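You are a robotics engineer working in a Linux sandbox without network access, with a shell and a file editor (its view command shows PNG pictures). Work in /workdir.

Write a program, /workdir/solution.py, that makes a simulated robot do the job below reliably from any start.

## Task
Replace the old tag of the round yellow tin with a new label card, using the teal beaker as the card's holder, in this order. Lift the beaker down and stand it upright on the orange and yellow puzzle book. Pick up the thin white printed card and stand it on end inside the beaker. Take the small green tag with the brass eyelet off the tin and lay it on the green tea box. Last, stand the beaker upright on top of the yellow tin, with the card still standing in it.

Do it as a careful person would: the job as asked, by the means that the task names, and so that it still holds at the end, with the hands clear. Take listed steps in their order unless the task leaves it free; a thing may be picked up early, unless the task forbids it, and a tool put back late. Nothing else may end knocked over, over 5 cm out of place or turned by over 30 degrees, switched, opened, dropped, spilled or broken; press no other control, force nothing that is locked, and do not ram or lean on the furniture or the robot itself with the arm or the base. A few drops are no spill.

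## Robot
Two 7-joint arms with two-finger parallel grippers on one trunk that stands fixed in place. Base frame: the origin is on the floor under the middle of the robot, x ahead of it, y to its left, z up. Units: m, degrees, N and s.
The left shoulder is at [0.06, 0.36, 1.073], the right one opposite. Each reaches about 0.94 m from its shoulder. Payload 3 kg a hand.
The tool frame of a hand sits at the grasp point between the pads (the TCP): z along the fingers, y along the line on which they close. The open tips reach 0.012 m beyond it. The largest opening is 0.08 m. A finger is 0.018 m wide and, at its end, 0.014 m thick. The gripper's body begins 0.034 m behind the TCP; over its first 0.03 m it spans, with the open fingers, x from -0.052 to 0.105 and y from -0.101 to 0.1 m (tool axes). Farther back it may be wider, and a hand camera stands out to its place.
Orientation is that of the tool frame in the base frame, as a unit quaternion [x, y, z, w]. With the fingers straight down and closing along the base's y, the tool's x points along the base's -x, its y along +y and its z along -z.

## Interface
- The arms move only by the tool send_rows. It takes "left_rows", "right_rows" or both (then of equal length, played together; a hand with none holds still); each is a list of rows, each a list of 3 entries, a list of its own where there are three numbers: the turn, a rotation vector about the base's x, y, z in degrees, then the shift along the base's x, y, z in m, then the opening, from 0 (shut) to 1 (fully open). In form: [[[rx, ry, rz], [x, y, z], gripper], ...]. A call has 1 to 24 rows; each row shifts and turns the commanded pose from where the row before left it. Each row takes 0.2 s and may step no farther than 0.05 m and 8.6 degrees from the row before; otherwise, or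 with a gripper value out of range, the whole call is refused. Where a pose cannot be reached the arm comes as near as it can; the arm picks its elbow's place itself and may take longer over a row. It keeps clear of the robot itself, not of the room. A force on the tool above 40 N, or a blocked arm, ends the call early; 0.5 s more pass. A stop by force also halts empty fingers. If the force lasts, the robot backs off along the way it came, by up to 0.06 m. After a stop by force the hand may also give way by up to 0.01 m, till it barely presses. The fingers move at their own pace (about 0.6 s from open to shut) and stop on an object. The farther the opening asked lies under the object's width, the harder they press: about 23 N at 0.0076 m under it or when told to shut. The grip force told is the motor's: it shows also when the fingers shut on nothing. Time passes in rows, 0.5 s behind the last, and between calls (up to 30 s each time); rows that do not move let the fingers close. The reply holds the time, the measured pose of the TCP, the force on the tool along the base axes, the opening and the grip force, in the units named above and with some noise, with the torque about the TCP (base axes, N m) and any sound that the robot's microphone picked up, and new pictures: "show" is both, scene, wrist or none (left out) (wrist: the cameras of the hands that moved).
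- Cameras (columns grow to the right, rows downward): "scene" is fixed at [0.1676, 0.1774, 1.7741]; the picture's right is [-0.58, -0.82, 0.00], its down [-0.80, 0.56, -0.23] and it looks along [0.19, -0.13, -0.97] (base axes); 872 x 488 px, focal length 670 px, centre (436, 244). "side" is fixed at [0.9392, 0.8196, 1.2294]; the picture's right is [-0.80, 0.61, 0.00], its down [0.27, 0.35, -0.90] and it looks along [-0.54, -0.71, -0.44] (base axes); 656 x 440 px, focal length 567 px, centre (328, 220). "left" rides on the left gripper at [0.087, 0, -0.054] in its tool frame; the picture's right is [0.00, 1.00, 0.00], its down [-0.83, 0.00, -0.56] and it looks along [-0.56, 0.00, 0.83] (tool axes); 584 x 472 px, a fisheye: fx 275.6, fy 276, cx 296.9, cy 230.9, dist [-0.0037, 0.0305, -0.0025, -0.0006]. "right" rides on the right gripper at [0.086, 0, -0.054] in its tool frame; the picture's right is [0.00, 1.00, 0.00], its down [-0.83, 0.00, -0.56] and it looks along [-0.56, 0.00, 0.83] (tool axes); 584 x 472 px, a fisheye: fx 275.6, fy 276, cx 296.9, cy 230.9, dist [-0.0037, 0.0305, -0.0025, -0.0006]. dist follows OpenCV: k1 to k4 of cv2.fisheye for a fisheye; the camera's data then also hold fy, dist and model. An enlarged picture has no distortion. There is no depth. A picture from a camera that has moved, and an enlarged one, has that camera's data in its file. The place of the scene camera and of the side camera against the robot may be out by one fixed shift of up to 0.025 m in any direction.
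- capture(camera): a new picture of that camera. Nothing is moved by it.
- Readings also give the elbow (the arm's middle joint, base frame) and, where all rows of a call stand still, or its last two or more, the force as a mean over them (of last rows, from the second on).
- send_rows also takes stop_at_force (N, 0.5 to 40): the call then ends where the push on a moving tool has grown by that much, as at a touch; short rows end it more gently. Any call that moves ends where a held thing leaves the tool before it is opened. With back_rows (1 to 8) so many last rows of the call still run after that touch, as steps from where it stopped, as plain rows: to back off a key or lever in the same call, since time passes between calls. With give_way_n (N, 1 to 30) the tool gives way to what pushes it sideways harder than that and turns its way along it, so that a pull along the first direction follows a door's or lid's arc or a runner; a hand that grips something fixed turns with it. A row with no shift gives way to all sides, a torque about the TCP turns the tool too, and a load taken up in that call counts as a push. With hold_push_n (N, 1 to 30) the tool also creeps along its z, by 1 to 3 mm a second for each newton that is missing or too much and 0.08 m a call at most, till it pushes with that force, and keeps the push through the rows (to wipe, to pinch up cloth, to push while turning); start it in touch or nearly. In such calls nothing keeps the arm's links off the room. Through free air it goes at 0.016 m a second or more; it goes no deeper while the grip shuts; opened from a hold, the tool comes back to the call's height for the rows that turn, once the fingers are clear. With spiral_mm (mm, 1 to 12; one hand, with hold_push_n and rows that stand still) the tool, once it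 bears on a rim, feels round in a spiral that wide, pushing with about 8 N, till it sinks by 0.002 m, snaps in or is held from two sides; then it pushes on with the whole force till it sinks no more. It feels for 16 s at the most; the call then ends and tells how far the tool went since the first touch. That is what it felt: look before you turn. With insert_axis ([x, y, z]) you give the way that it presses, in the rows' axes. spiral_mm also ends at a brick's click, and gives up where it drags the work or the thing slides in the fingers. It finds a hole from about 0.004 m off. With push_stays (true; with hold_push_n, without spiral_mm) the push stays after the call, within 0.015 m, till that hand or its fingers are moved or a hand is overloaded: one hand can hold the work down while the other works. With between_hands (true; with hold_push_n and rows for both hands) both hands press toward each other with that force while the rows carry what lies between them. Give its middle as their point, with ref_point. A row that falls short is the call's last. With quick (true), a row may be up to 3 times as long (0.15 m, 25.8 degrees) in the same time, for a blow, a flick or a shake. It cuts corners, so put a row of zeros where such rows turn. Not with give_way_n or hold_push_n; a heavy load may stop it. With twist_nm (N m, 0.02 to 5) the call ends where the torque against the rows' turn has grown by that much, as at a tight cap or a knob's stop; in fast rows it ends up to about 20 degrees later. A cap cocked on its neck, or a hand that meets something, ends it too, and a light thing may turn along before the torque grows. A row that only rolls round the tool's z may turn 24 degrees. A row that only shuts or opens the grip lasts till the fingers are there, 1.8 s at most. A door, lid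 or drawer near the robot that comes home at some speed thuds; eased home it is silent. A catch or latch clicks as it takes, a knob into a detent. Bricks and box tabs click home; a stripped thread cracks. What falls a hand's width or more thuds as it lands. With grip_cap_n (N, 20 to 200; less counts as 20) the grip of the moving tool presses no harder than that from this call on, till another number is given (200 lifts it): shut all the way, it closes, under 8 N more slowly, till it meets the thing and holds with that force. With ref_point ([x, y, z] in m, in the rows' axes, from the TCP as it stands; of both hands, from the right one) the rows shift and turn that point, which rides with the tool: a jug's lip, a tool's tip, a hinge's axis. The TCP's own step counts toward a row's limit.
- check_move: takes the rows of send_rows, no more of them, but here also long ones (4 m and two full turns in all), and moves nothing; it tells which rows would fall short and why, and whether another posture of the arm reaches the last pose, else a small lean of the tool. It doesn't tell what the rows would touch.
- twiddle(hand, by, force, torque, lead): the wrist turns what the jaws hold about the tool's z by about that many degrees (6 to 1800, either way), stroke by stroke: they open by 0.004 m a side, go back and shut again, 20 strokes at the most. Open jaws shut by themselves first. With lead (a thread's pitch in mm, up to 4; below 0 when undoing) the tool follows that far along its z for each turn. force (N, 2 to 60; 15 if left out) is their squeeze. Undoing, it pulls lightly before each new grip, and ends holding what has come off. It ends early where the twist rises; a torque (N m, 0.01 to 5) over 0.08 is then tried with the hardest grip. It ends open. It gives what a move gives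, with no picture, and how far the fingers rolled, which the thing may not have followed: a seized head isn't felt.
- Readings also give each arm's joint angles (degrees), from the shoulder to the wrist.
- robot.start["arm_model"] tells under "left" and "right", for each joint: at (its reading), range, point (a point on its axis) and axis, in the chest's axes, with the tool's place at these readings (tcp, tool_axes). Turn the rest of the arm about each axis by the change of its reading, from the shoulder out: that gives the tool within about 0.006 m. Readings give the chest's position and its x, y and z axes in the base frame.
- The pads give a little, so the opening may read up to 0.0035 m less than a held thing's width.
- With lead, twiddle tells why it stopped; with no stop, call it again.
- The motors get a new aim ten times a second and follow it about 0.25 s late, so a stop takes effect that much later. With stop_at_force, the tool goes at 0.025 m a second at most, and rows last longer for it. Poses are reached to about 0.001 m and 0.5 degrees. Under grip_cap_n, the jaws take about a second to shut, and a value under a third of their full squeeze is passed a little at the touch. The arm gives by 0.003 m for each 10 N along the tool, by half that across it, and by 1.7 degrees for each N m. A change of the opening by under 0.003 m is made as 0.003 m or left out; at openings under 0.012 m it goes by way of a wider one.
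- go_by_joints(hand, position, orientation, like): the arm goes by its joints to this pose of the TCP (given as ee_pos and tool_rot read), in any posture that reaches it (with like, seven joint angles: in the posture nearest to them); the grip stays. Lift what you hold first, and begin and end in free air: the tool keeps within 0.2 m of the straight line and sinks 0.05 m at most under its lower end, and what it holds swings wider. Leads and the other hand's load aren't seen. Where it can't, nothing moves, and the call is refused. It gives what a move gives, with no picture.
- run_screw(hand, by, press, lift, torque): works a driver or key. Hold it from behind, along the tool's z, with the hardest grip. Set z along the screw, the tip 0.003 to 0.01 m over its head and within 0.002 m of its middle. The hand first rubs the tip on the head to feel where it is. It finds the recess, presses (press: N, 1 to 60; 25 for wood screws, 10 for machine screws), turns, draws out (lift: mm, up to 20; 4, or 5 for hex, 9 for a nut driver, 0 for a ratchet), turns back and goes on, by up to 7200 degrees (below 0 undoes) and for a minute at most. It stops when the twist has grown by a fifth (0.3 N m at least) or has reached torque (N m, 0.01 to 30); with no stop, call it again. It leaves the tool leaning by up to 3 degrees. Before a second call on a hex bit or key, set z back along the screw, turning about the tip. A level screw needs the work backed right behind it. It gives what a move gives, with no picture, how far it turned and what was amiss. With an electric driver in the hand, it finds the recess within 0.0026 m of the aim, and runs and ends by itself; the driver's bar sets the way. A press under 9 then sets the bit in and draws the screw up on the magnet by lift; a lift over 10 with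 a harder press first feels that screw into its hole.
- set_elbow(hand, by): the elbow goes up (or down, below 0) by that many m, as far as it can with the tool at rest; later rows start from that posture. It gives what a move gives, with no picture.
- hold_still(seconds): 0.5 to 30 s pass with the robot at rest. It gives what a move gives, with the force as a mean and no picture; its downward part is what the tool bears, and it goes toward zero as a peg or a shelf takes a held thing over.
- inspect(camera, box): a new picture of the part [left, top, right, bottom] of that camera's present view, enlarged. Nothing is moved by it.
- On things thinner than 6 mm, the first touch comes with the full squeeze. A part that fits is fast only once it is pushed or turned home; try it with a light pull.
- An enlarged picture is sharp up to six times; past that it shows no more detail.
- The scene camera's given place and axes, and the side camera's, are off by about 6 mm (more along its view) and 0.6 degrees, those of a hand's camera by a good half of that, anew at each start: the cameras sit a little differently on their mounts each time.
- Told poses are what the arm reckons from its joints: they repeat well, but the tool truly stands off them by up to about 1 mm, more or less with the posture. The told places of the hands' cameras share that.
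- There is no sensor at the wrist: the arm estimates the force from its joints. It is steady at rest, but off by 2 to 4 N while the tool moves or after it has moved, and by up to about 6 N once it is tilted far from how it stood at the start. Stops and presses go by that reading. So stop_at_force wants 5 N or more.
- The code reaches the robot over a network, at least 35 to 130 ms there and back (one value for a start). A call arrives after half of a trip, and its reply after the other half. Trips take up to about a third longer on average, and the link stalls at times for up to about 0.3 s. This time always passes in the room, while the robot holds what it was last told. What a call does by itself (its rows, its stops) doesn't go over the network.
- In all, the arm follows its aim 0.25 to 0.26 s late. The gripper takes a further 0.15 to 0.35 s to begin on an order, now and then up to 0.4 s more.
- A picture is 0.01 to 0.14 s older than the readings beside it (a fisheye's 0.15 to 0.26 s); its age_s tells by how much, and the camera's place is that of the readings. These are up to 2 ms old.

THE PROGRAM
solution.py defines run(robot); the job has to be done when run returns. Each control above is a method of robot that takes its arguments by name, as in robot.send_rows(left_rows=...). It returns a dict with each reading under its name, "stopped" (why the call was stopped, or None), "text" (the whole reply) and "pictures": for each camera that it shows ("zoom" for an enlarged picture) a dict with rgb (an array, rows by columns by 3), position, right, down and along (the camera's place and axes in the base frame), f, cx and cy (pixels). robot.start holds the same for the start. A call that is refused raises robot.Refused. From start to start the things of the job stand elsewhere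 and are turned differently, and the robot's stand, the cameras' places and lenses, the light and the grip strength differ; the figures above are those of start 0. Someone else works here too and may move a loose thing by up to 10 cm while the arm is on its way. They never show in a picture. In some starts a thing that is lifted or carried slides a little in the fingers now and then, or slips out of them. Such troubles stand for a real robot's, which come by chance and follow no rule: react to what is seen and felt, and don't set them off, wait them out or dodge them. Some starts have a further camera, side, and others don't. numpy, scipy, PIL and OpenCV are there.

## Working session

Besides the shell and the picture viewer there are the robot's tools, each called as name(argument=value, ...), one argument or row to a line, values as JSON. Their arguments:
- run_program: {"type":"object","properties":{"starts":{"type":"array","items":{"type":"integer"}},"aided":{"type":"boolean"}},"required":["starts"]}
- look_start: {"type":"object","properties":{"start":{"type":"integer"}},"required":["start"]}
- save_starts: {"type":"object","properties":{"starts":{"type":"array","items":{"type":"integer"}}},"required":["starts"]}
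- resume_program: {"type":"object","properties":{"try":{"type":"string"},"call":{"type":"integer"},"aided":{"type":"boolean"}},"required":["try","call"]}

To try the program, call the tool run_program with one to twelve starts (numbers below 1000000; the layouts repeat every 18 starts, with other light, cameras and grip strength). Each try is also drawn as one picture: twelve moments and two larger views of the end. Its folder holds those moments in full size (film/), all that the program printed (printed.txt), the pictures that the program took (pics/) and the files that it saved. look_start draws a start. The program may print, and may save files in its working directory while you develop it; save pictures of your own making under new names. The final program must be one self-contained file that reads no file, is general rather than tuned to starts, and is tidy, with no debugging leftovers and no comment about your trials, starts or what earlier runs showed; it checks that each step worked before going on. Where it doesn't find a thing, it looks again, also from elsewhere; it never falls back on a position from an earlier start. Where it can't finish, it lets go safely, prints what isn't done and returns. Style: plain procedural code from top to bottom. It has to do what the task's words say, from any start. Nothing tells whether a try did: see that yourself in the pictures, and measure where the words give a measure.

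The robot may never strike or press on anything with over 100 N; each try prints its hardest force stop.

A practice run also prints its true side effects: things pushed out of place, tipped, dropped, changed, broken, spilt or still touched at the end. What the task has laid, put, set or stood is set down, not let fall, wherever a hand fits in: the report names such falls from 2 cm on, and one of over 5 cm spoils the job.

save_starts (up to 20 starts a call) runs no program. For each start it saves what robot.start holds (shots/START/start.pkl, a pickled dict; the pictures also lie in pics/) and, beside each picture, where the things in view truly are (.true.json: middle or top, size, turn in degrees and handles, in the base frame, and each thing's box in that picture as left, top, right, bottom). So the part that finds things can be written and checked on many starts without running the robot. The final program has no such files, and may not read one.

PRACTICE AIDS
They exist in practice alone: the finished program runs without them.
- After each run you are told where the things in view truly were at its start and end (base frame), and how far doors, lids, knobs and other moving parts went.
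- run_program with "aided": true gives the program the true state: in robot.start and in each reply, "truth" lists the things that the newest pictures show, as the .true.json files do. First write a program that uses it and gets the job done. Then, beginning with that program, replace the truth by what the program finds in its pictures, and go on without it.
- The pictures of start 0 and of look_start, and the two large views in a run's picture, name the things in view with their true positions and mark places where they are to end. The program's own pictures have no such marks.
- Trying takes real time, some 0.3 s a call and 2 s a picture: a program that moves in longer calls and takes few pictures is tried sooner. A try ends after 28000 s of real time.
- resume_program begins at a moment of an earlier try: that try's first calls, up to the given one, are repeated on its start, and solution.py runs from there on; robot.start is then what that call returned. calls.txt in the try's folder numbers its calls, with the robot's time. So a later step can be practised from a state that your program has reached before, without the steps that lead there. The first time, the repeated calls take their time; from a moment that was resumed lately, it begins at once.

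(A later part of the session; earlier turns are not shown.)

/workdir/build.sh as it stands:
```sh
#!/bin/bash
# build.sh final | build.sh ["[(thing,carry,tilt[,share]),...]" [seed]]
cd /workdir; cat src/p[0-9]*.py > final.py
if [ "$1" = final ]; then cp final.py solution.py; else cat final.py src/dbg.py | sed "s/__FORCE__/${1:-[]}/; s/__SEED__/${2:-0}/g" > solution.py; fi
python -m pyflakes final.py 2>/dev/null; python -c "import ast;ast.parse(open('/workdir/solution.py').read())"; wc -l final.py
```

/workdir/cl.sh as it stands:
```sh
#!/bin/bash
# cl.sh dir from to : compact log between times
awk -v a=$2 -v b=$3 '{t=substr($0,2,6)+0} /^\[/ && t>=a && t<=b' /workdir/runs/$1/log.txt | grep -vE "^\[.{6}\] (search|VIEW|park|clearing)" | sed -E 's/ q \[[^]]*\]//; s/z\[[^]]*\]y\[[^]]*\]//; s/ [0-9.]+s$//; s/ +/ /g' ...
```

```bash
cd /workdir && ./build.sh final && cp solution.py solution_run077.py && rm -rf src_run077 && cp -r src src_run077 && grep -E "search (tag|eyelet)" runs/076_start167/log.txt | cut -c1-200; ./cl.sh 076_start167 0 290 190
```

```text
1549 final.py
[ 202.7] search tag . . None . None  -> [ 0.4421 -0.2449  0.6419] yaw 54.5 lean 0.0 s 0.37  TRUE err [-145.9 -639.9   10.2] 15.4s
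[ 202.7] search eyelet . .  -> None  0.0s
[ 202.7] search tag's back . . None . None  -> [0.5381 0.4167 0.6475] yaw -90.6 lean 180.0 s 0.41  TRUE err [-49.9  21.7  15.8] 2.2s
[ 241.3] search tag . . {'taken': [(array([0.52761453, 0.39541743, 0.66741031]), 0.055)]} -> [0.5863 0.3952 0.6316] yaw 89.0 lean 0.0 s 0.88  TRUE err [-1.7  0.2 -0.1] 0.4s
[ 250.6] search tag . . None {'last': {'axes': array([[ 1.68343559e-02, -9.99858292e-01, -6.55152525e-06],
[ 253.6] search tag . . None {'last': {'axes': array([[ 3.39165538e-03, -9.99994248e-01, -3.75686976e-05],
[ 272.7] search eyelet . .  -> [0.528  0.3952 0.7062] yaw 0.5 lean 0.0 s 1.00  TRUE err [-2.   1.2 -0.5] 0.1s
[ 338.8] search tag . . None . None  -> [0.7938 0.1655 0.6648] yaw 73.5 lean 0.0 s 0.27  TRUE err [ 263.8 -228.5  -41.9] 6.3s
[ 338.8] search eyelet . .  -> [0.528  0.3936 0.7066] yaw 0.9 lean 0.0 s 0.92  TRUE err [-2.  -0.4 -0.1] 0.1s
[ 235.6] move left [0.6035 0.3302 0.9249] -> False at [0.6041 0.3297 0.9249] F [0.3, 1.1, 1.0] o 0.08
[ 241.3] survey 0 -> None table 0.6299 book [ 0.4193 -0.2734 0.6344] yaw -82.1 lean 0.0 s 0.81 | tin [0.7909 0.2008 0.6549] yaw 0.2 lean 0.0 s 0.94 | tea box [0.5276 0.3954 0.6674] yaw 89.8 
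[ 241.3] first_reachable . tag -> plan left cost 6.88 (np.float64(3.829701256659022), -36) 
[ 244.8] set_grip left 0.032 -> 0.0318 
[ 249.3] move left [0.6626 0.4003 0.755 ] -> False at [0.663 0.3994 0.7549] F [0.0, 0.4, 0.4] o 0.0318
[ 249.3] travel left [0.6626 0.4003 0.755 ] -> None at [0.663 0.3994 0.7549] F [0.0, 0.4, 0.4] o 0.0318
[ 250.6] locate tag . -> True [0.587 0.3961 0.6359] yaw 89.8 lean 0.0 s 0.89 TRUE err [-1. 1.1 4.2]
[ 252.3] move left [0.6075 0.3975 0.6824] -> False at [0.6075 0.3977 0.682 ] F [1.4, 1.1, 0.4] o 0.0318
[ 253.6] locate tag . -> True [0.5866 0.3962 0.6342] yaw 90.0 lean 0.0 s 0.92 TRUE err [-1.4 1.2 2.5]
[ 255.1] move left [0.5971 0.3969 0.6669] -> False at [0.5972 0.3968 0.6672] F [-0.5, -1.4, -0.2] o 0.0318
[ 257.7] move left [0.5866 0.3962 0.6524] {'step': 0.002, 'feel': 6} -> False at [0.5861 0.3957 0.6518] F [0.5, 0.2, -0.2] o 0.0318
[ 258.9] set_grip left 0 -> 0.0128 
[ 258.9] take_hold left tag -> None 
[ 260.3] move left [0.5861 0.3956 0.7486] -> False at [0.5858 0.3961 0.7488] F [0.1, 0.8, -0.6] o 0.0128
[ 261.1] travel left [0.5765 0.3983 0.7661] -> None at [0.5763 0.3986 0.7657] F [0.9, 0.4, 0.1] o 0.0128
[ 262.4] locate tea box . -> True [0.5279 0.3963 0.667 ] yaw 89.7 lean 0.0 s 0.95 TRUE err [-1.1 1.3 0. ]
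[ 264.3] move left [0.5275 0.3957 0.7394] {'step': 0.012} -> False at [0.5278 0.3953 0.7398] F [1.0, 0.5, 0.1] o 0.0128
[ 268.9] move left [0.5275 0.3957 0.7254] {'step': 0.0008, 'feel': 6} -> False at [0.5285 0.3951 0.726 ] F [1.7, -0.6, 0.5] o 0.0131
[ 268.9] set_down left [0.5275 0.3957 0.7254] -> True 
[ 270.2] set_grip left 0.032 -> 0.0321 
[ 270.2] let_go 0.032 -> None 
[ 271.4] move left [0.5865 0.3992 0.8051] -> False at [0.5869 0.3995 0.8051] F [-0.8, 0.0, 0.0] o 0.0321
[ 277.6] first_reachable . beaker 25 -> plan left cost 0.17 (0, 20) 0 
[ 279.6] set_grip left 0.08 -> 0.0795 
[ 287.1] travel left [ 0.4225 -0.2762 0.8735] -> None at [ 0.4218 -0.2771 0.8744] F [0.3, 0.2, 0.3] o 0.0795
[ 288.3] locate beaker . 0.6879747009650251 -> True [ 0.4272 -0.2731 0.688 ] yaw 0.7 lean 0.0 s 0.74 TRUE err [ 2.2 1.9 -0. ]
[ 289.8] move left [ 0.4272 -0.2731 0.77 ] -> False at [ 0.4279 -0.2737 0.7705] F [-1.9, 0.0, 0.2] o 0.0795
```

run_program(
  starts=[171,172,173,174,175,176,177,178,179,180,181,182],
  aided=false,
)

```text
start 171: the program ran to its end; ended at 249 s after 112 calls; force stops 0; side effects: none; picture: runs/077_start171/film.png
truly, at the start (base frame, m): picnic beaker middle [0.53, 0.395, 0.755], turned -90.0 degrees; puzzle book middle [0.423, -0.274, 0.634], turned -82.0 degrees; code card middle [0.58, 0.175, 0.76], turned -90.0 degrees; tarp tab with an open eyelet middle [0.795, 0.201, 0.687], turned -90.0 degrees; tea box middle [0.53, 0.395, 0.667], turned -90.0 degrees; mint tin middle [0.795, 0.201, 0.655], turned -90.0 degrees; snack packet middle [0.506, -0.105, 0.64], turned -65.0 degrees; candles box middle [0.58, 0.175, 0.695], turned -90.0 degrees; card box middle [0.344, 0.093, 0.662], turned -115.0 degrees;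 fan rotor middle [0.871, -0.269, 0.996], turned to 0.0 degrees (shut 0.0, open 360.0)
truly, at the end (base frame, m): picnic beaker middle [0.795, 0.201, 0.73], turned -107.0 degrees; puzzle book middle [0.423, -0.274, 0.634], turned -82.0 degrees; code card middle [0.795, 0.201, 0.735], turned 21.0 degrees; tarp tab with an open eyelet middle [0.532, 0.396, 0.712], turned -91.0 degrees; tea box middle [0.531, 0.395, 0.667], turned -90.0 degrees; mint tin middle [0.795, 0.201, 0.655], turned -90.0 degrees
truly, parts that move: fan rotor turns from 0 (shut) to 360 (open) degrees: 0 at the start, 0 to 0 on the way, 0 at the end; fan speed key slides from 0 (shut) to 3 (open) mm: -0 at the start, -0 to -0 on the way, -0 at the end; speaker key slides from 0 (shut) to 3 (open) mm: -0 at the start, -0 to -0 on the way, -0 at the end

start 172: the program ran to its end; ended at 252 s after 114 calls; force stops 0; side effects: none; picture: runs/077_start172/film.png
truly, at the start (base frame, m): picnic beaker middle [0.48, 0.345, 0.755], turned -90.0 degrees; puzzle book middle [0.373, -0.324, 0.634], turned -82.0 degrees; code card middle [0.53, 0.125, 0.76], turned -90.0 degrees; tarp tab with an open eyelet middle [0.745, 0.151, 0.687], turned -90.0 degrees; tea box middle [0.48, 0.345, 0.667], turned -90.0 degrees; mint tin middle [0.745, 0.151, 0.655], turned -90.0 degrees; fan rotor middle [0.821, -0.319, 0.996], turned to 0.0 degrees (shut 0.0, open 360.0); candles box middle [0.53, 0.125, 0.695], turned -90.0 degrees; cordless fan middle [0.822, -0.313, 0.867], turned -98.0 degrees; speaker key middle [0.762, -0.065, 0.716], slid to -0.0 (shut 0.0, open 0.003)
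truly, at the end (base frame, m): picnic beaker middle [0.746, 0.15, 0.73], turned -105.0 degrees; puzzle book middle [0.373, -0.324, 0.634], turned -82.0 degrees; code card middle [0.746, 0.15, 0.735], turned -79.0 degrees; tarp tab with an open eyelet middle [0.482, 0.345, 0.712], turned -90.0 degrees; tea box middle [0.481, 0.345, 0.667], turned -90.0 degrees; mint tin middle [0.745, 0.151, 0.655], turned -90.0 degrees
truly, parts that move: fan rotor turns from 0 (shut) to 360 (open) degrees: 0 at the start, 0 to 0 on the way, 0 at the end; speaker key slides from 0 (shut) to 3 (open) mm: -0 at the start, -0 to -0 on the way, -0 at the end; fan speed key slides from 0 (shut) to 3 (open) mm: -0 at the start, -0 to -0 on the way, -0 at the end

start 173: the program ran to its end; ended at 256 s after 114 calls; force stops 0; side effects: none; picture: runs/077_start173/film.png
truly, at the start (base frame, m): picnic beaker middle [0.48, 0.345, 0.755], turned -90.0 degrees; puzzle book middle [0.373, -0.324, 0.634], turned -82.0 degrees; code card middle [0.53, 0.125, 0.76], turned -90.0 degrees; tarp tab with an open eyelet middle [0.745, 0.151, 0.687], turned -90.0 degrees; tea box middle [0.48, 0.345, 0.667], turned -90.0 degrees; mint tin middle [0.745, 0.151, 0.655], turned -90.0 degrees; fan rotor middle [0.821, -0.319, 0.996], turned to 0.0 degrees (shut 0.0, open 360.0); cordless fan middle [0.822, -0.314, 0.867], turned -98.0 degrees; speaker key middle [0.762, -0.066, 0.716], slid to -0.0 (shut 0.0, open 0.003); candles box middle [0.53, 0.125, 0.695], turned -90.0 degrees; snack packet middle [0.456, -0.155, 0.64], turned -65.0 degrees; portable speaker middle [0.762, -0.066, 0.672], turned -98.0 degrees; leather handbag middle [0.612, -0.343, 0.717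], turned -140.0 degrees
truly, at the end (base frame, m): picnic beaker middle [0.746, 0.153, 0.73], turned -105.0 degrees; puzzle book middle [0.373, -0.324, 0.634], turned -82.0 degrees; code card middle [0.746, 0.153, 0.735], turned 24.0 degrees; tarp tab with an open eyelet middle [0.48, 0.347, 0.712], turned 0.0 degrees; tea box middle [0.48, 0.345, 0.667], turned -90.0 degrees; mint tin middle [0.745, 0.151, 0.655], turned -90.0 degrees
truly, parts that move: fan rotor turns from 0 (shut) to 360 (open) degrees: 0 at the start, 0 to 0 on the way, 0 at the end; speaker key slides from 0 (shut) to 3 (open) mm: -0 at the start, -0 to -0 on the way, -0 at the end; fan speed key slides from 0 (shut) to 3 (open) mm: -0 at the start, -0 to -0 on the way, -0 at the end

start 174: the program ran to its end; ended at 256 s after 113 calls; force stops 0; side effects: none; picture: runs/077_start174/film.png
truly, at the start (base frame, m): picnic beaker middle [0.48, 0.345, 0.755], turned -90.0 degrees; puzzle book middle [0.373, -0.324, 0.634], turned -82.0 degrees; code card middle [0.53, 0.125, 0.76], turned -90.0 degrees; tarp tab with an open eyelet middle [0.745, 0.151, 0.687], turned -90.0 degrees; tea box middle [0.48, 0.345, 0.667], turned -90.0 degrees; mint tin middle [0.745, 0.151, 0.655], turned -90.0 degrees; candles box middle [0.53, 0.125, 0.695], turned -90.0 degrees; card box middle [0.294, 0.043, 0.662], turned -115.0 degrees
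truly, at the end (base frame, m): picnic beaker middle [0.746, 0.151, 0.73], turned -105.0 degrees; puzzle book middle [0.373, -0.324, 0.634], turned -82.0 degrees; code card middle [0.746, 0.15, 0.735], turned -114.0 degrees; tarp tab with an open eyelet middle [0.482, 0.346, 0.712], turned -87.0 degrees; tea box middle [0.48, 0.345, 0.667], turned -90.0 degrees; mint tin middle [0.745, 0.151, 0.655], turned -90.0 degrees
truly, parts that move: fan rotor turns from 0 (shut) to 360 (open) degrees: 0 at the start, 0 to 0 on the way, 0 at the end; fan speed key slides from 0 (shut) to 3 (open) mm: -0 at the start, -0 to -0 on the way, -0 at the end; speaker key slides from 0 (shut) to 3 (open) mm: -0 at the start, -0 to -0 on the way, -0 at the end

start 175: the program ran to its end; ended at 244 s after 113 calls; force stops 0; side effects: none; picture: runs/077_start175/film.png
truly, at the start (base frame, m): picnic beaker middle [0.48, 0.395, 0.755], turned -90.0 degrees; puzzle book middle [0.373, -0.274, 0.634], turned -82.0 degrees; code card middle [0.53, 0.175, 0.76], turned -90.0 degrees; tarp tab with an open eyelet middle [0.745, 0.201, 0.687], turned -90.0 degrees; tea box middle [0.48, 0.395, 0.667], turned -90.0 degrees; mint tin middle [0.745, 0.201, 0.655], turned -90.0 degrees; candles box middle [0.53, 0.175, 0.695], turned -90.0 degrees
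truly, at the end (base frame, m): picnic beaker middle [0.746, 0.201, 0.73], turned -108.0 degrees; puzzle book middle [0.373, -0.274, 0.634], turned -82.0 degrees; code card middle [0.747, 0.203, 0.735], turned 75.0 degrees; tarp tab with an open eyelet middle [0.481, 0.395, 0.712], turned -90.0 degrees; tea box middle [0.48, 0.395, 0.667], turned -90.0 degrees; mint tin middle [0.745, 0.201, 0.655], turned -90.0 degrees
truly, parts that move: fan rotor turns from 0 (shut) to 360 (open) degrees: 0 at the start, 0 to 0 on the way, 0 at the end; fan speed key slides from 0 (shut) to 3 (open) mm: -0 at the start, -0 to -0 on the way, -0 at the end; speaker key slides from 0 (shut) to 3 (open) mm: -0 at the start, -0 to -0 on the way, -0 at the end

start 176: the program ran to its end; ended at 258 s after 114 calls; force stops 0; side effects: none; picture: runs/077_start176/film.png
truly, at the start (base frame, m): picnic beaker middle [0.48, 0.345, 0.755], turned -90.0 degrees; puzzle book middle [0.373, -0.324, 0.634], turned -82.0 degrees; code card middle [0.53, 0.125, 0.76], turned -90.0 degrees; tarp tab with an open eyelet middle [0.745, 0.151, 0.687], turned -90.0 degrees; tea box middle [0.48, 0.345, 0.667], turned -90.0 degrees; mint tin middle [0.745, 0.151, 0.655], turned -90.0 degrees
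truly, at the end (base frame, m): picnic beaker middle [0.747, 0.151, 0.73], turned -105.0 degrees; puzzle book middle [0.373, -0.324, 0.634], turned -82.0 degrees; code card middle [0.746, 0.152, 0.735], turned 112.0 degrees; tarp tab with an open eyelet middle [0.48, 0.346, 0.712], turned 0.0 degrees; tea box middle [0.481, 0.345, 0.667], turned -90.0 degrees; mint tin middle [0.745, 0.151, 0.655], turned -90.0 degrees
truly, parts that move: fan rotor turns from 0 (shut) to 360 (open) degrees: 0 at the start, 0 to 0 on the way, 0 at the end; fan speed key slides from 0 (shut) to 3 (open) mm: -0 at the start, -0 to -0 on the way, -0 at the end; speaker key slides from 0 (shut) to 3 (open) mm: -0 at the start, -0 to -0 on the way, -0 at the end

start 177: the program ran to its end; ended at 317 s after 141 calls; force stops 0; side effects: none; picture: runs/077_start177/film.png
truly, at the start (base frame, m): picnic beaker middle [0.48, 0.345, 0.755], turned -90.0 degrees; puzzle book middle [0.373, -0.324, 0.634], turned -82.0 degrees; code card middle [0.53, 0.125, 0.76], turned -90.0 degrees; tarp tab with an open eyelet middle [0.745, 0.151, 0.687], turned -90.0 degrees; tea box middle [0.48, 0.345, 0.667], turned -90.0 degrees; mint tin middle [0.745, 0.151, 0.655], turned -90.0 degrees; candles box middle [0.53, 0.125, 0.695], turned -90.0 degrees
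truly, at the end (base frame, m): picnic beaker middle [0.746, 0.151, 0.73], turned -82.0 degrees; puzzle book middle [0.373, -0.324, 0.634], turned -82.0 degrees; code card middle [0.745, 0.15, 0.735], turned -168.0 degrees; tarp tab with an open eyelet middle [0.48, 0.35, 0.712], turned -2.0 degrees; tea box middle [0.48, 0.345, 0.667], turned -90.0 degrees; mint tin middle [0.745, 0.151, 0.655], turned -90.0 degrees
truly, parts that move: fan rotor turns from 0 (shut) to 360 (open) degrees: 0 at the start, 0 to 0 on the way, 0 at the end; fan speed key slides from 0 (shut) to 3 (open) mm: -0 at the start, -0 to -0 on the way, -0 at the end; speaker key slides from 0 (shut) to 3 (open) mm: -0 at the start, -0 to -0 on the way, -0 at the end
Trouble: the beaker is no longer in the fingers

start 178: the program ran to its end; ended at 254 s after 114 calls; force stops 0; side effects: none; picture: runs/077_start178/film.png
truly, at the start (base frame, m): picnic beaker middle [0.53, 0.295, 0.755], turned -90.0 degrees; puzzle book middle [0.423, -0.374, 0.634], turned -82.0 degrees; code card middle [0.58, 0.075, 0.76], turned -90.0 degrees; tarp tab with an open eyelet middle [0.795, 0.101, 0.687], turned -90.0 degrees; tea box middle [0.53, 0.295, 0.667], turned -90.0 degrees; mint tin middle [0.795, 0.101, 0.655], turned -90.0 degrees; fan rotor middle [0.871, -0.369, 0.996], turned to 0.0 degrees (shut 0.0, open 360.0); snack packet middle [0.506, -0.205, 0.64], turned -65.0 degrees; cordless fan middle [0.872, -0.364, 0.867], turned -98.0 degrees; candles box middle [0.58, 0.075, 0.695], turned -90.0 degrees; speaker key middle [0.812, -0.116, 0.716], slid to -0.0 (shut 0.0, open 0.003)
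truly, at the end (base frame, m): picnic beaker middle [0.796, 0.101, 0.73], turned -103.0 degrees; puzzle book middle [0.423, -0.374, 0.634], turned -82.0 degrees; code card middle [0.797, 0.101, 0.735], turned -6.0 degrees; tarp tab with an open eyelet middle [0.532, 0.295, 0.712], turned -90.0 degrees; tea box middle [0.53, 0.295, 0.667], turned -90.0 degrees; mint tin middle [0.795, 0.1, 0.655], turned -90.0 degrees
truly, parts that move: fan rotor turns from 0 (shut) to 360 (open) degrees: 0 at the start, 0 to 0 on the way, 0 at the end; speaker key slides from 0 (shut) to 3 (open) mm: -0 at the start, -0 to -0 on the way, -0 at the end; fan speed key slides from 0 (shut) to 3 (open) mm: -0 at the start, -0 to -0 on the way, -0 at the end

start 179: the program ran to its end; ended at 257 s after 115 calls; force stops 0; side effects: none; picture: runs/077_start179/film.png
truly, at the start (base frame, m): picnic beaker middle [0.48, 0.345, 0.755], turned -90.0 degrees; puzzle book middle [0.373, -0.324, 0.634], turned -82.0 degrees; code card middle [0.53, 0.125, 0.76], turned -90.0 degrees; tarp tab with an open eyelet middle [0.745, 0.151, 0.687], turned -90.0 degrees; tea box middle [0.48, 0.345, 0.667], turned -90.0 degrees; mint tin middle [0.745, 0.151, 0.655], turned -90.0 degrees; fan rotor middle [0.821, -0.319, 0.996], turned to 0.0 degrees (shut 0.0, open 360.0); cordless fan middle [0.822, -0.314, 0.867], turned -98.0 degrees; speaker key middle [0.762, -0.066, 0.716], slid to -0.0 (shut 0.0, open 0.003); candles box middle [0.53, 0.125, 0.695], turned -90.0 degrees
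truly, at the end (base frame, m): picnic beaker middle [0.746, 0.151, 0.73], turned -104.0 degrees; puzzle book middle [0.373, -0.324, 0.634], turned -82.0 degrees; code card middle [0.746, 0.151, 0.735], turned -153.0 degrees; tarp tab with an open eyelet middle [0.481, 0.346, 0.712], turned -2.0 degrees; tea box middle [0.48, 0.345, 0.667], turned -90.0 degrees; mint tin middle [0.745, 0.151, 0.655], turned -90.0 degrees
truly, parts that move: fan rotor turns from 0 (shut) to 360 (open) degrees: 0 at the start, 0 to 0 on the way, 0 at the end; speaker key slides from 0 (shut) to 3 (open) mm: -0 at the start, -0 to -0 on the way, -0 at the end; fan speed key slides from 0 (shut) to 3 (open) mm: -0 at the start, -0 to -0 on the way, -0 at the end

start 180: the program ran to its end; ended at 246 s after 113 calls; force stops 0; side effects: none; picture: runs/077_start180/film.png
truly, at the start (base frame, m): picnic beaker middle [0.48, 0.445, 0.755], turned -90.0 degrees; puzzle book middle [0.373, -0.224, 0.634], turned -82.0 degrees; code card middle [0.53, 0.225, 0.76], turned -90.0 degrees; tarp tab with an open eyelet middle [0.745, 0.251, 0.687], turned -90.0 degrees; tea box middle [0.48, 0.445, 0.667], turned -90.0 degrees; mint tin middle [0.745, 0.251, 0.655], turned -90.0 degrees; fan rotor middle [0.821, -0.219, 0.996], turned to 0.0 degrees (shut 0.0, open 360.0); cordless fan middle [0.822, -0.213, 0.867], turned -98.0 degrees; speaker key middle [0.762, 0.035, 0.716], slid to -0.0 (shut 0.0, open 0.003); portable speaker middle [0.762, 0.035, 0.672], turned -98.0 degrees; leather handbag middle [0.612, -0.242, 0.717], turned -140.0 degrees; candles box middle [0.53, 0.225, 0.695], turned -90.0 degrees; fan speed key middle [0.764, -0.16, 0.667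], slid to -0.0 (shut 0.0, open 0.003); snack packet middle [0.456, -0.055, 0.64], turned -65.0 degrees
truly, at the end (base frame, m): picnic beaker middle [0.747, 0.251, 0.73], turned -111.0 degrees; puzzle book middle [0.373, -0.224, 0.634], turned -82.0 degrees; code card middle [0.747, 0.251, 0.746], turned -85.0 degrees; tarp tab with an open eyelet middle [0.482, 0.446, 0.712], turned -90.0 degrees; tea box middle [0.48, 0.445, 0.667], turned -90.0 degrees; mint tin middle [0.745, 0.251, 0.655], turned -90.0 degrees
truly, parts that move: fan rotor turns from 0 (shut) to 360 (open) degrees: 0 at the start, 0 to 0 on the way, 0 at the end; speaker key slides from 0 (shut) to 3 (open) mm: -0 at the start, -0 to -0 on the way, -0 at the end; fan speed key slides from 0 (shut) to 3 (open) mm: -0 at the start, -0 to -0 on the way, -0 at the end

start 181: the program ran to its end; ended at 255 s after 114 calls; force stops 0; side effects: none; picture: runs/077_start181/film.png
truly, at the start (base frame, m): picnic beaker middle [0.48, 0.345, 0.755], turned -90.0 degrees; puzzle book middle [0.373, -0.324, 0.634], turned -82.0 degrees; code card middle [0.53, 0.125, 0.76], turned -90.0 degrees; tarp tab with an open eyelet middle [0.745, 0.151, 0.687], turned -90.0 degrees; tea box middle [0.48, 0.345, 0.667], turned -90.0 degrees; mint tin middle [0.745, 0.151, 0.655], turned -90.0 degrees; fan rotor middle [0.821, -0.319, 0.996], turned to 0.0 degrees (shut 0.0, open 360.0); cordless fan middle [0.822, -0.313, 0.867], turned -98.0 degrees; speaker key middle [0.762, -0.065, 0.716], slid to -0.0 (shut 0.0, open 0.003); portable speaker middle [0.762, -0.065, 0.672], turned -98.0 degrees; fan speed key middle [0.764, -0.26, 0.667], slid to -0.0 (shut 0.0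, open 0.003); leather handbag middle [0.612, -0.342, 0.717], turned -140.0 degrees; candles box middle [0.53, 0.125, 0.695], turned -90.0 degrees
truly, at the end (base frame, m): picnic beaker middle [0.747, 0.151, 0.73], turned -105.0 degrees; puzzle book middle [0.373, -0.324, 0.634], turned -82.0 degrees; code card middle [0.746, 0.151, 0.735], turned -164.0 degrees; tarp tab with an open eyelet middle [0.48, 0.35, 0.712], turned 0.0 degrees; tea box middle [0.48, 0.345, 0.667], turned -90.0 degrees; mint tin middle [0.745, 0.151, 0.655], turned -90.0 degrees
truly, parts that move: fan rotor turns from 0 (shut) to 360 (open) degrees: 0 at the start, 0 to 0 on the way, 0 at the end; speaker key slides from 0 (shut) to 3 (open) mm: -0 at the start, -0 to -0 on the way, -0 at the end; fan speed key slides from 0 (shut) to 3 (open) mm: -0 at the start, -0 to -0 on the way, -0 at the end

start 182: the program ran to its end; ended at 251 s after 114 calls; force stops 0; side effects: none; picture: runs/077_start182/film.png
truly, at the start (base frame, m): picnic beaker middle [0.48, 0.345, 0.755], turned -90.0 degrees; puzzle book middle [0.373, -0.324, 0.634], turned -82.0 degrees; code card middle [0.53, 0.125, 0.76], turned -90.0 degrees; tarp tab with an open eyelet middle [0.745, 0.151, 0.687], turned -90.0 degrees; tea box middle [0.48, 0.345, 0.667], turned -90.0 degrees; mint tin middle [0.745, 0.151, 0.655], turned -90.0 degrees; candles box middle [0.53, 0.125, 0.695], turned -90.0 degrees; card box middle [0.294, 0.043, 0.662], turned -115.0 degrees
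truly, at the end (base frame, m): picnic beaker middle [0.746, 0.151, 0.73], turned -104.0 degrees; puzzle book middle [0.373, -0.324, 0.634], turned -82.0 degrees; code card middle [0.745, 0.149, 0.735], turned -113.0 degrees; tarp tab with an open eyelet middle [0.482, 0.345, 0.712], turned -90.0 degrees; tea box middle [0.48, 0.345, 0.667], turned -90.0 degrees; mint tin middle [0.745, 0.151, 0.655], turned -90.0 degrees
truly, parts that move: fan rotor turns from 0 (shut) to 360 (open) degrees: 0 at the start, 0 to 0 on the way, 0 at the end; fan speed key slides from 0 (shut) to 3 (open) mm: -0 at the start, -0 to -0 on the way, -0 at the end; speaker key slides from 0 (shut) to 3 (open) mm: -0 at the start, -0 to -0 on the way, -0 at the end
```

```bash
cd /workdir && cmp solution.py solution_run077.py && python - <<'E'
from PIL import Image, ImageDraw
import glob
M=Image.new('RGB',(4*436,3*300))
for k,n in enumerate(range(171,183)):
    f=sorted(glob.glob(f'runs/077_start{n}/film/*.png'))[-1]
    im=Image.open(f).convert('RGB'); w,h=im.size
    im=im.crop((int(w*0.15),int(h*0.1),int(w*0.85),h)).resize((436,300),Image.LANCZOS)
    ImageDraw.Draw(im).text((4,4),str(n),fill=(255,255,0))
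    M.paste(im,(k%4*436,k//4*300))
M.save('v/ends077.png')
E
```

```text
(no output)
```

View /workdir/v/ends077.png

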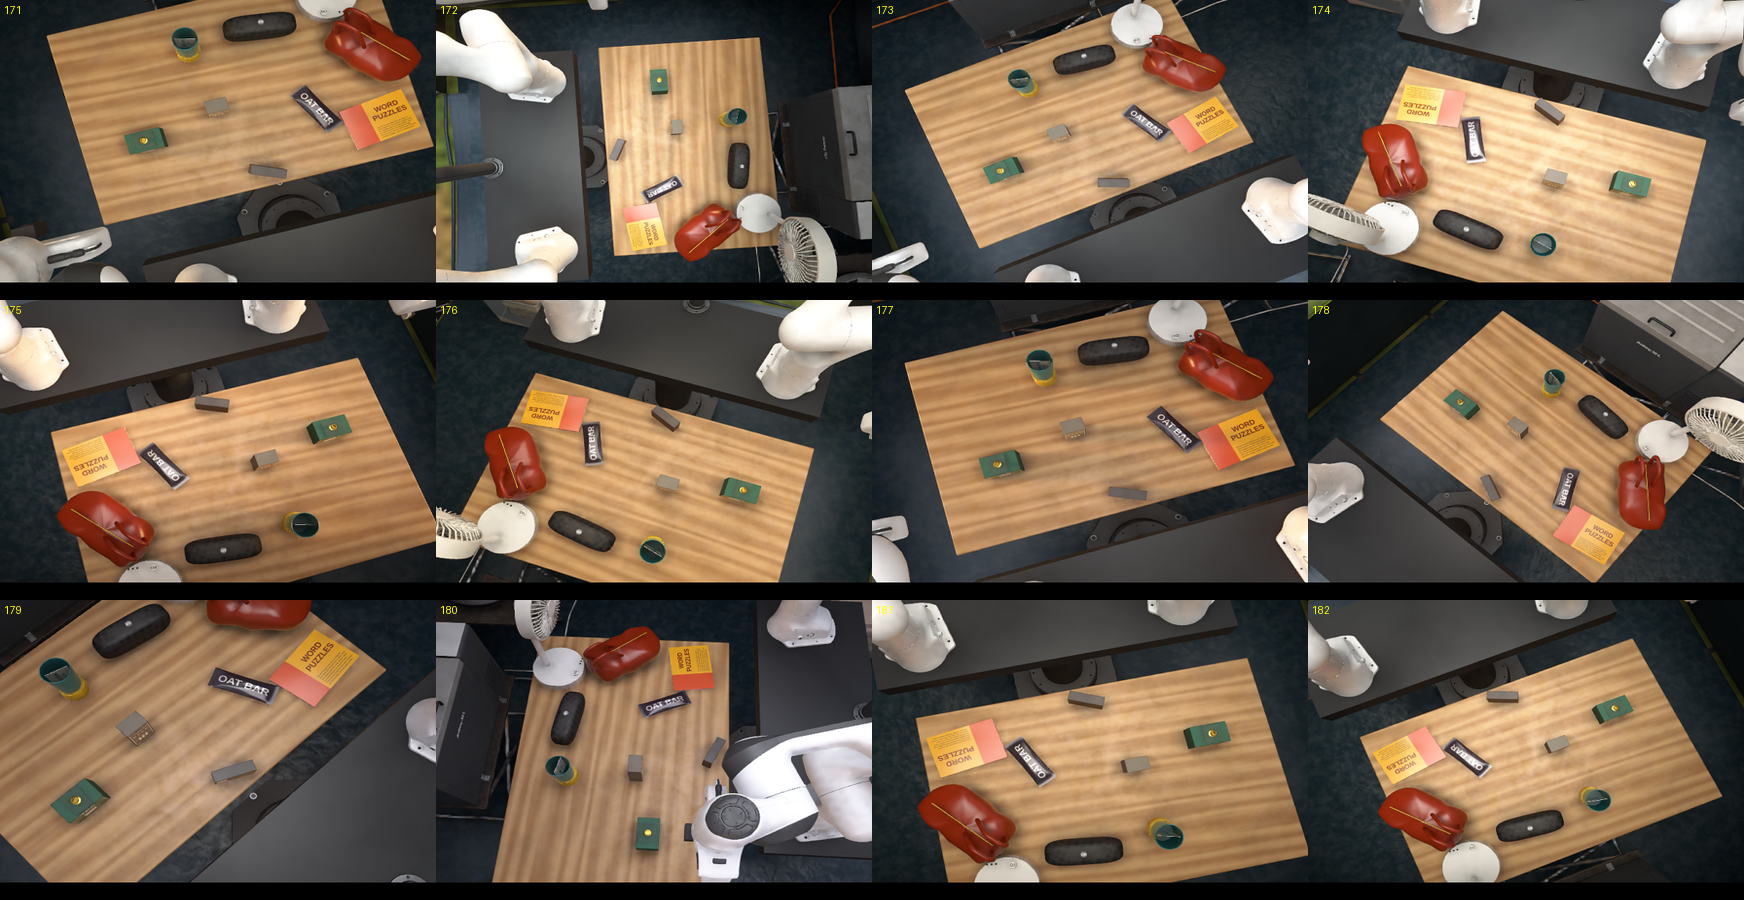

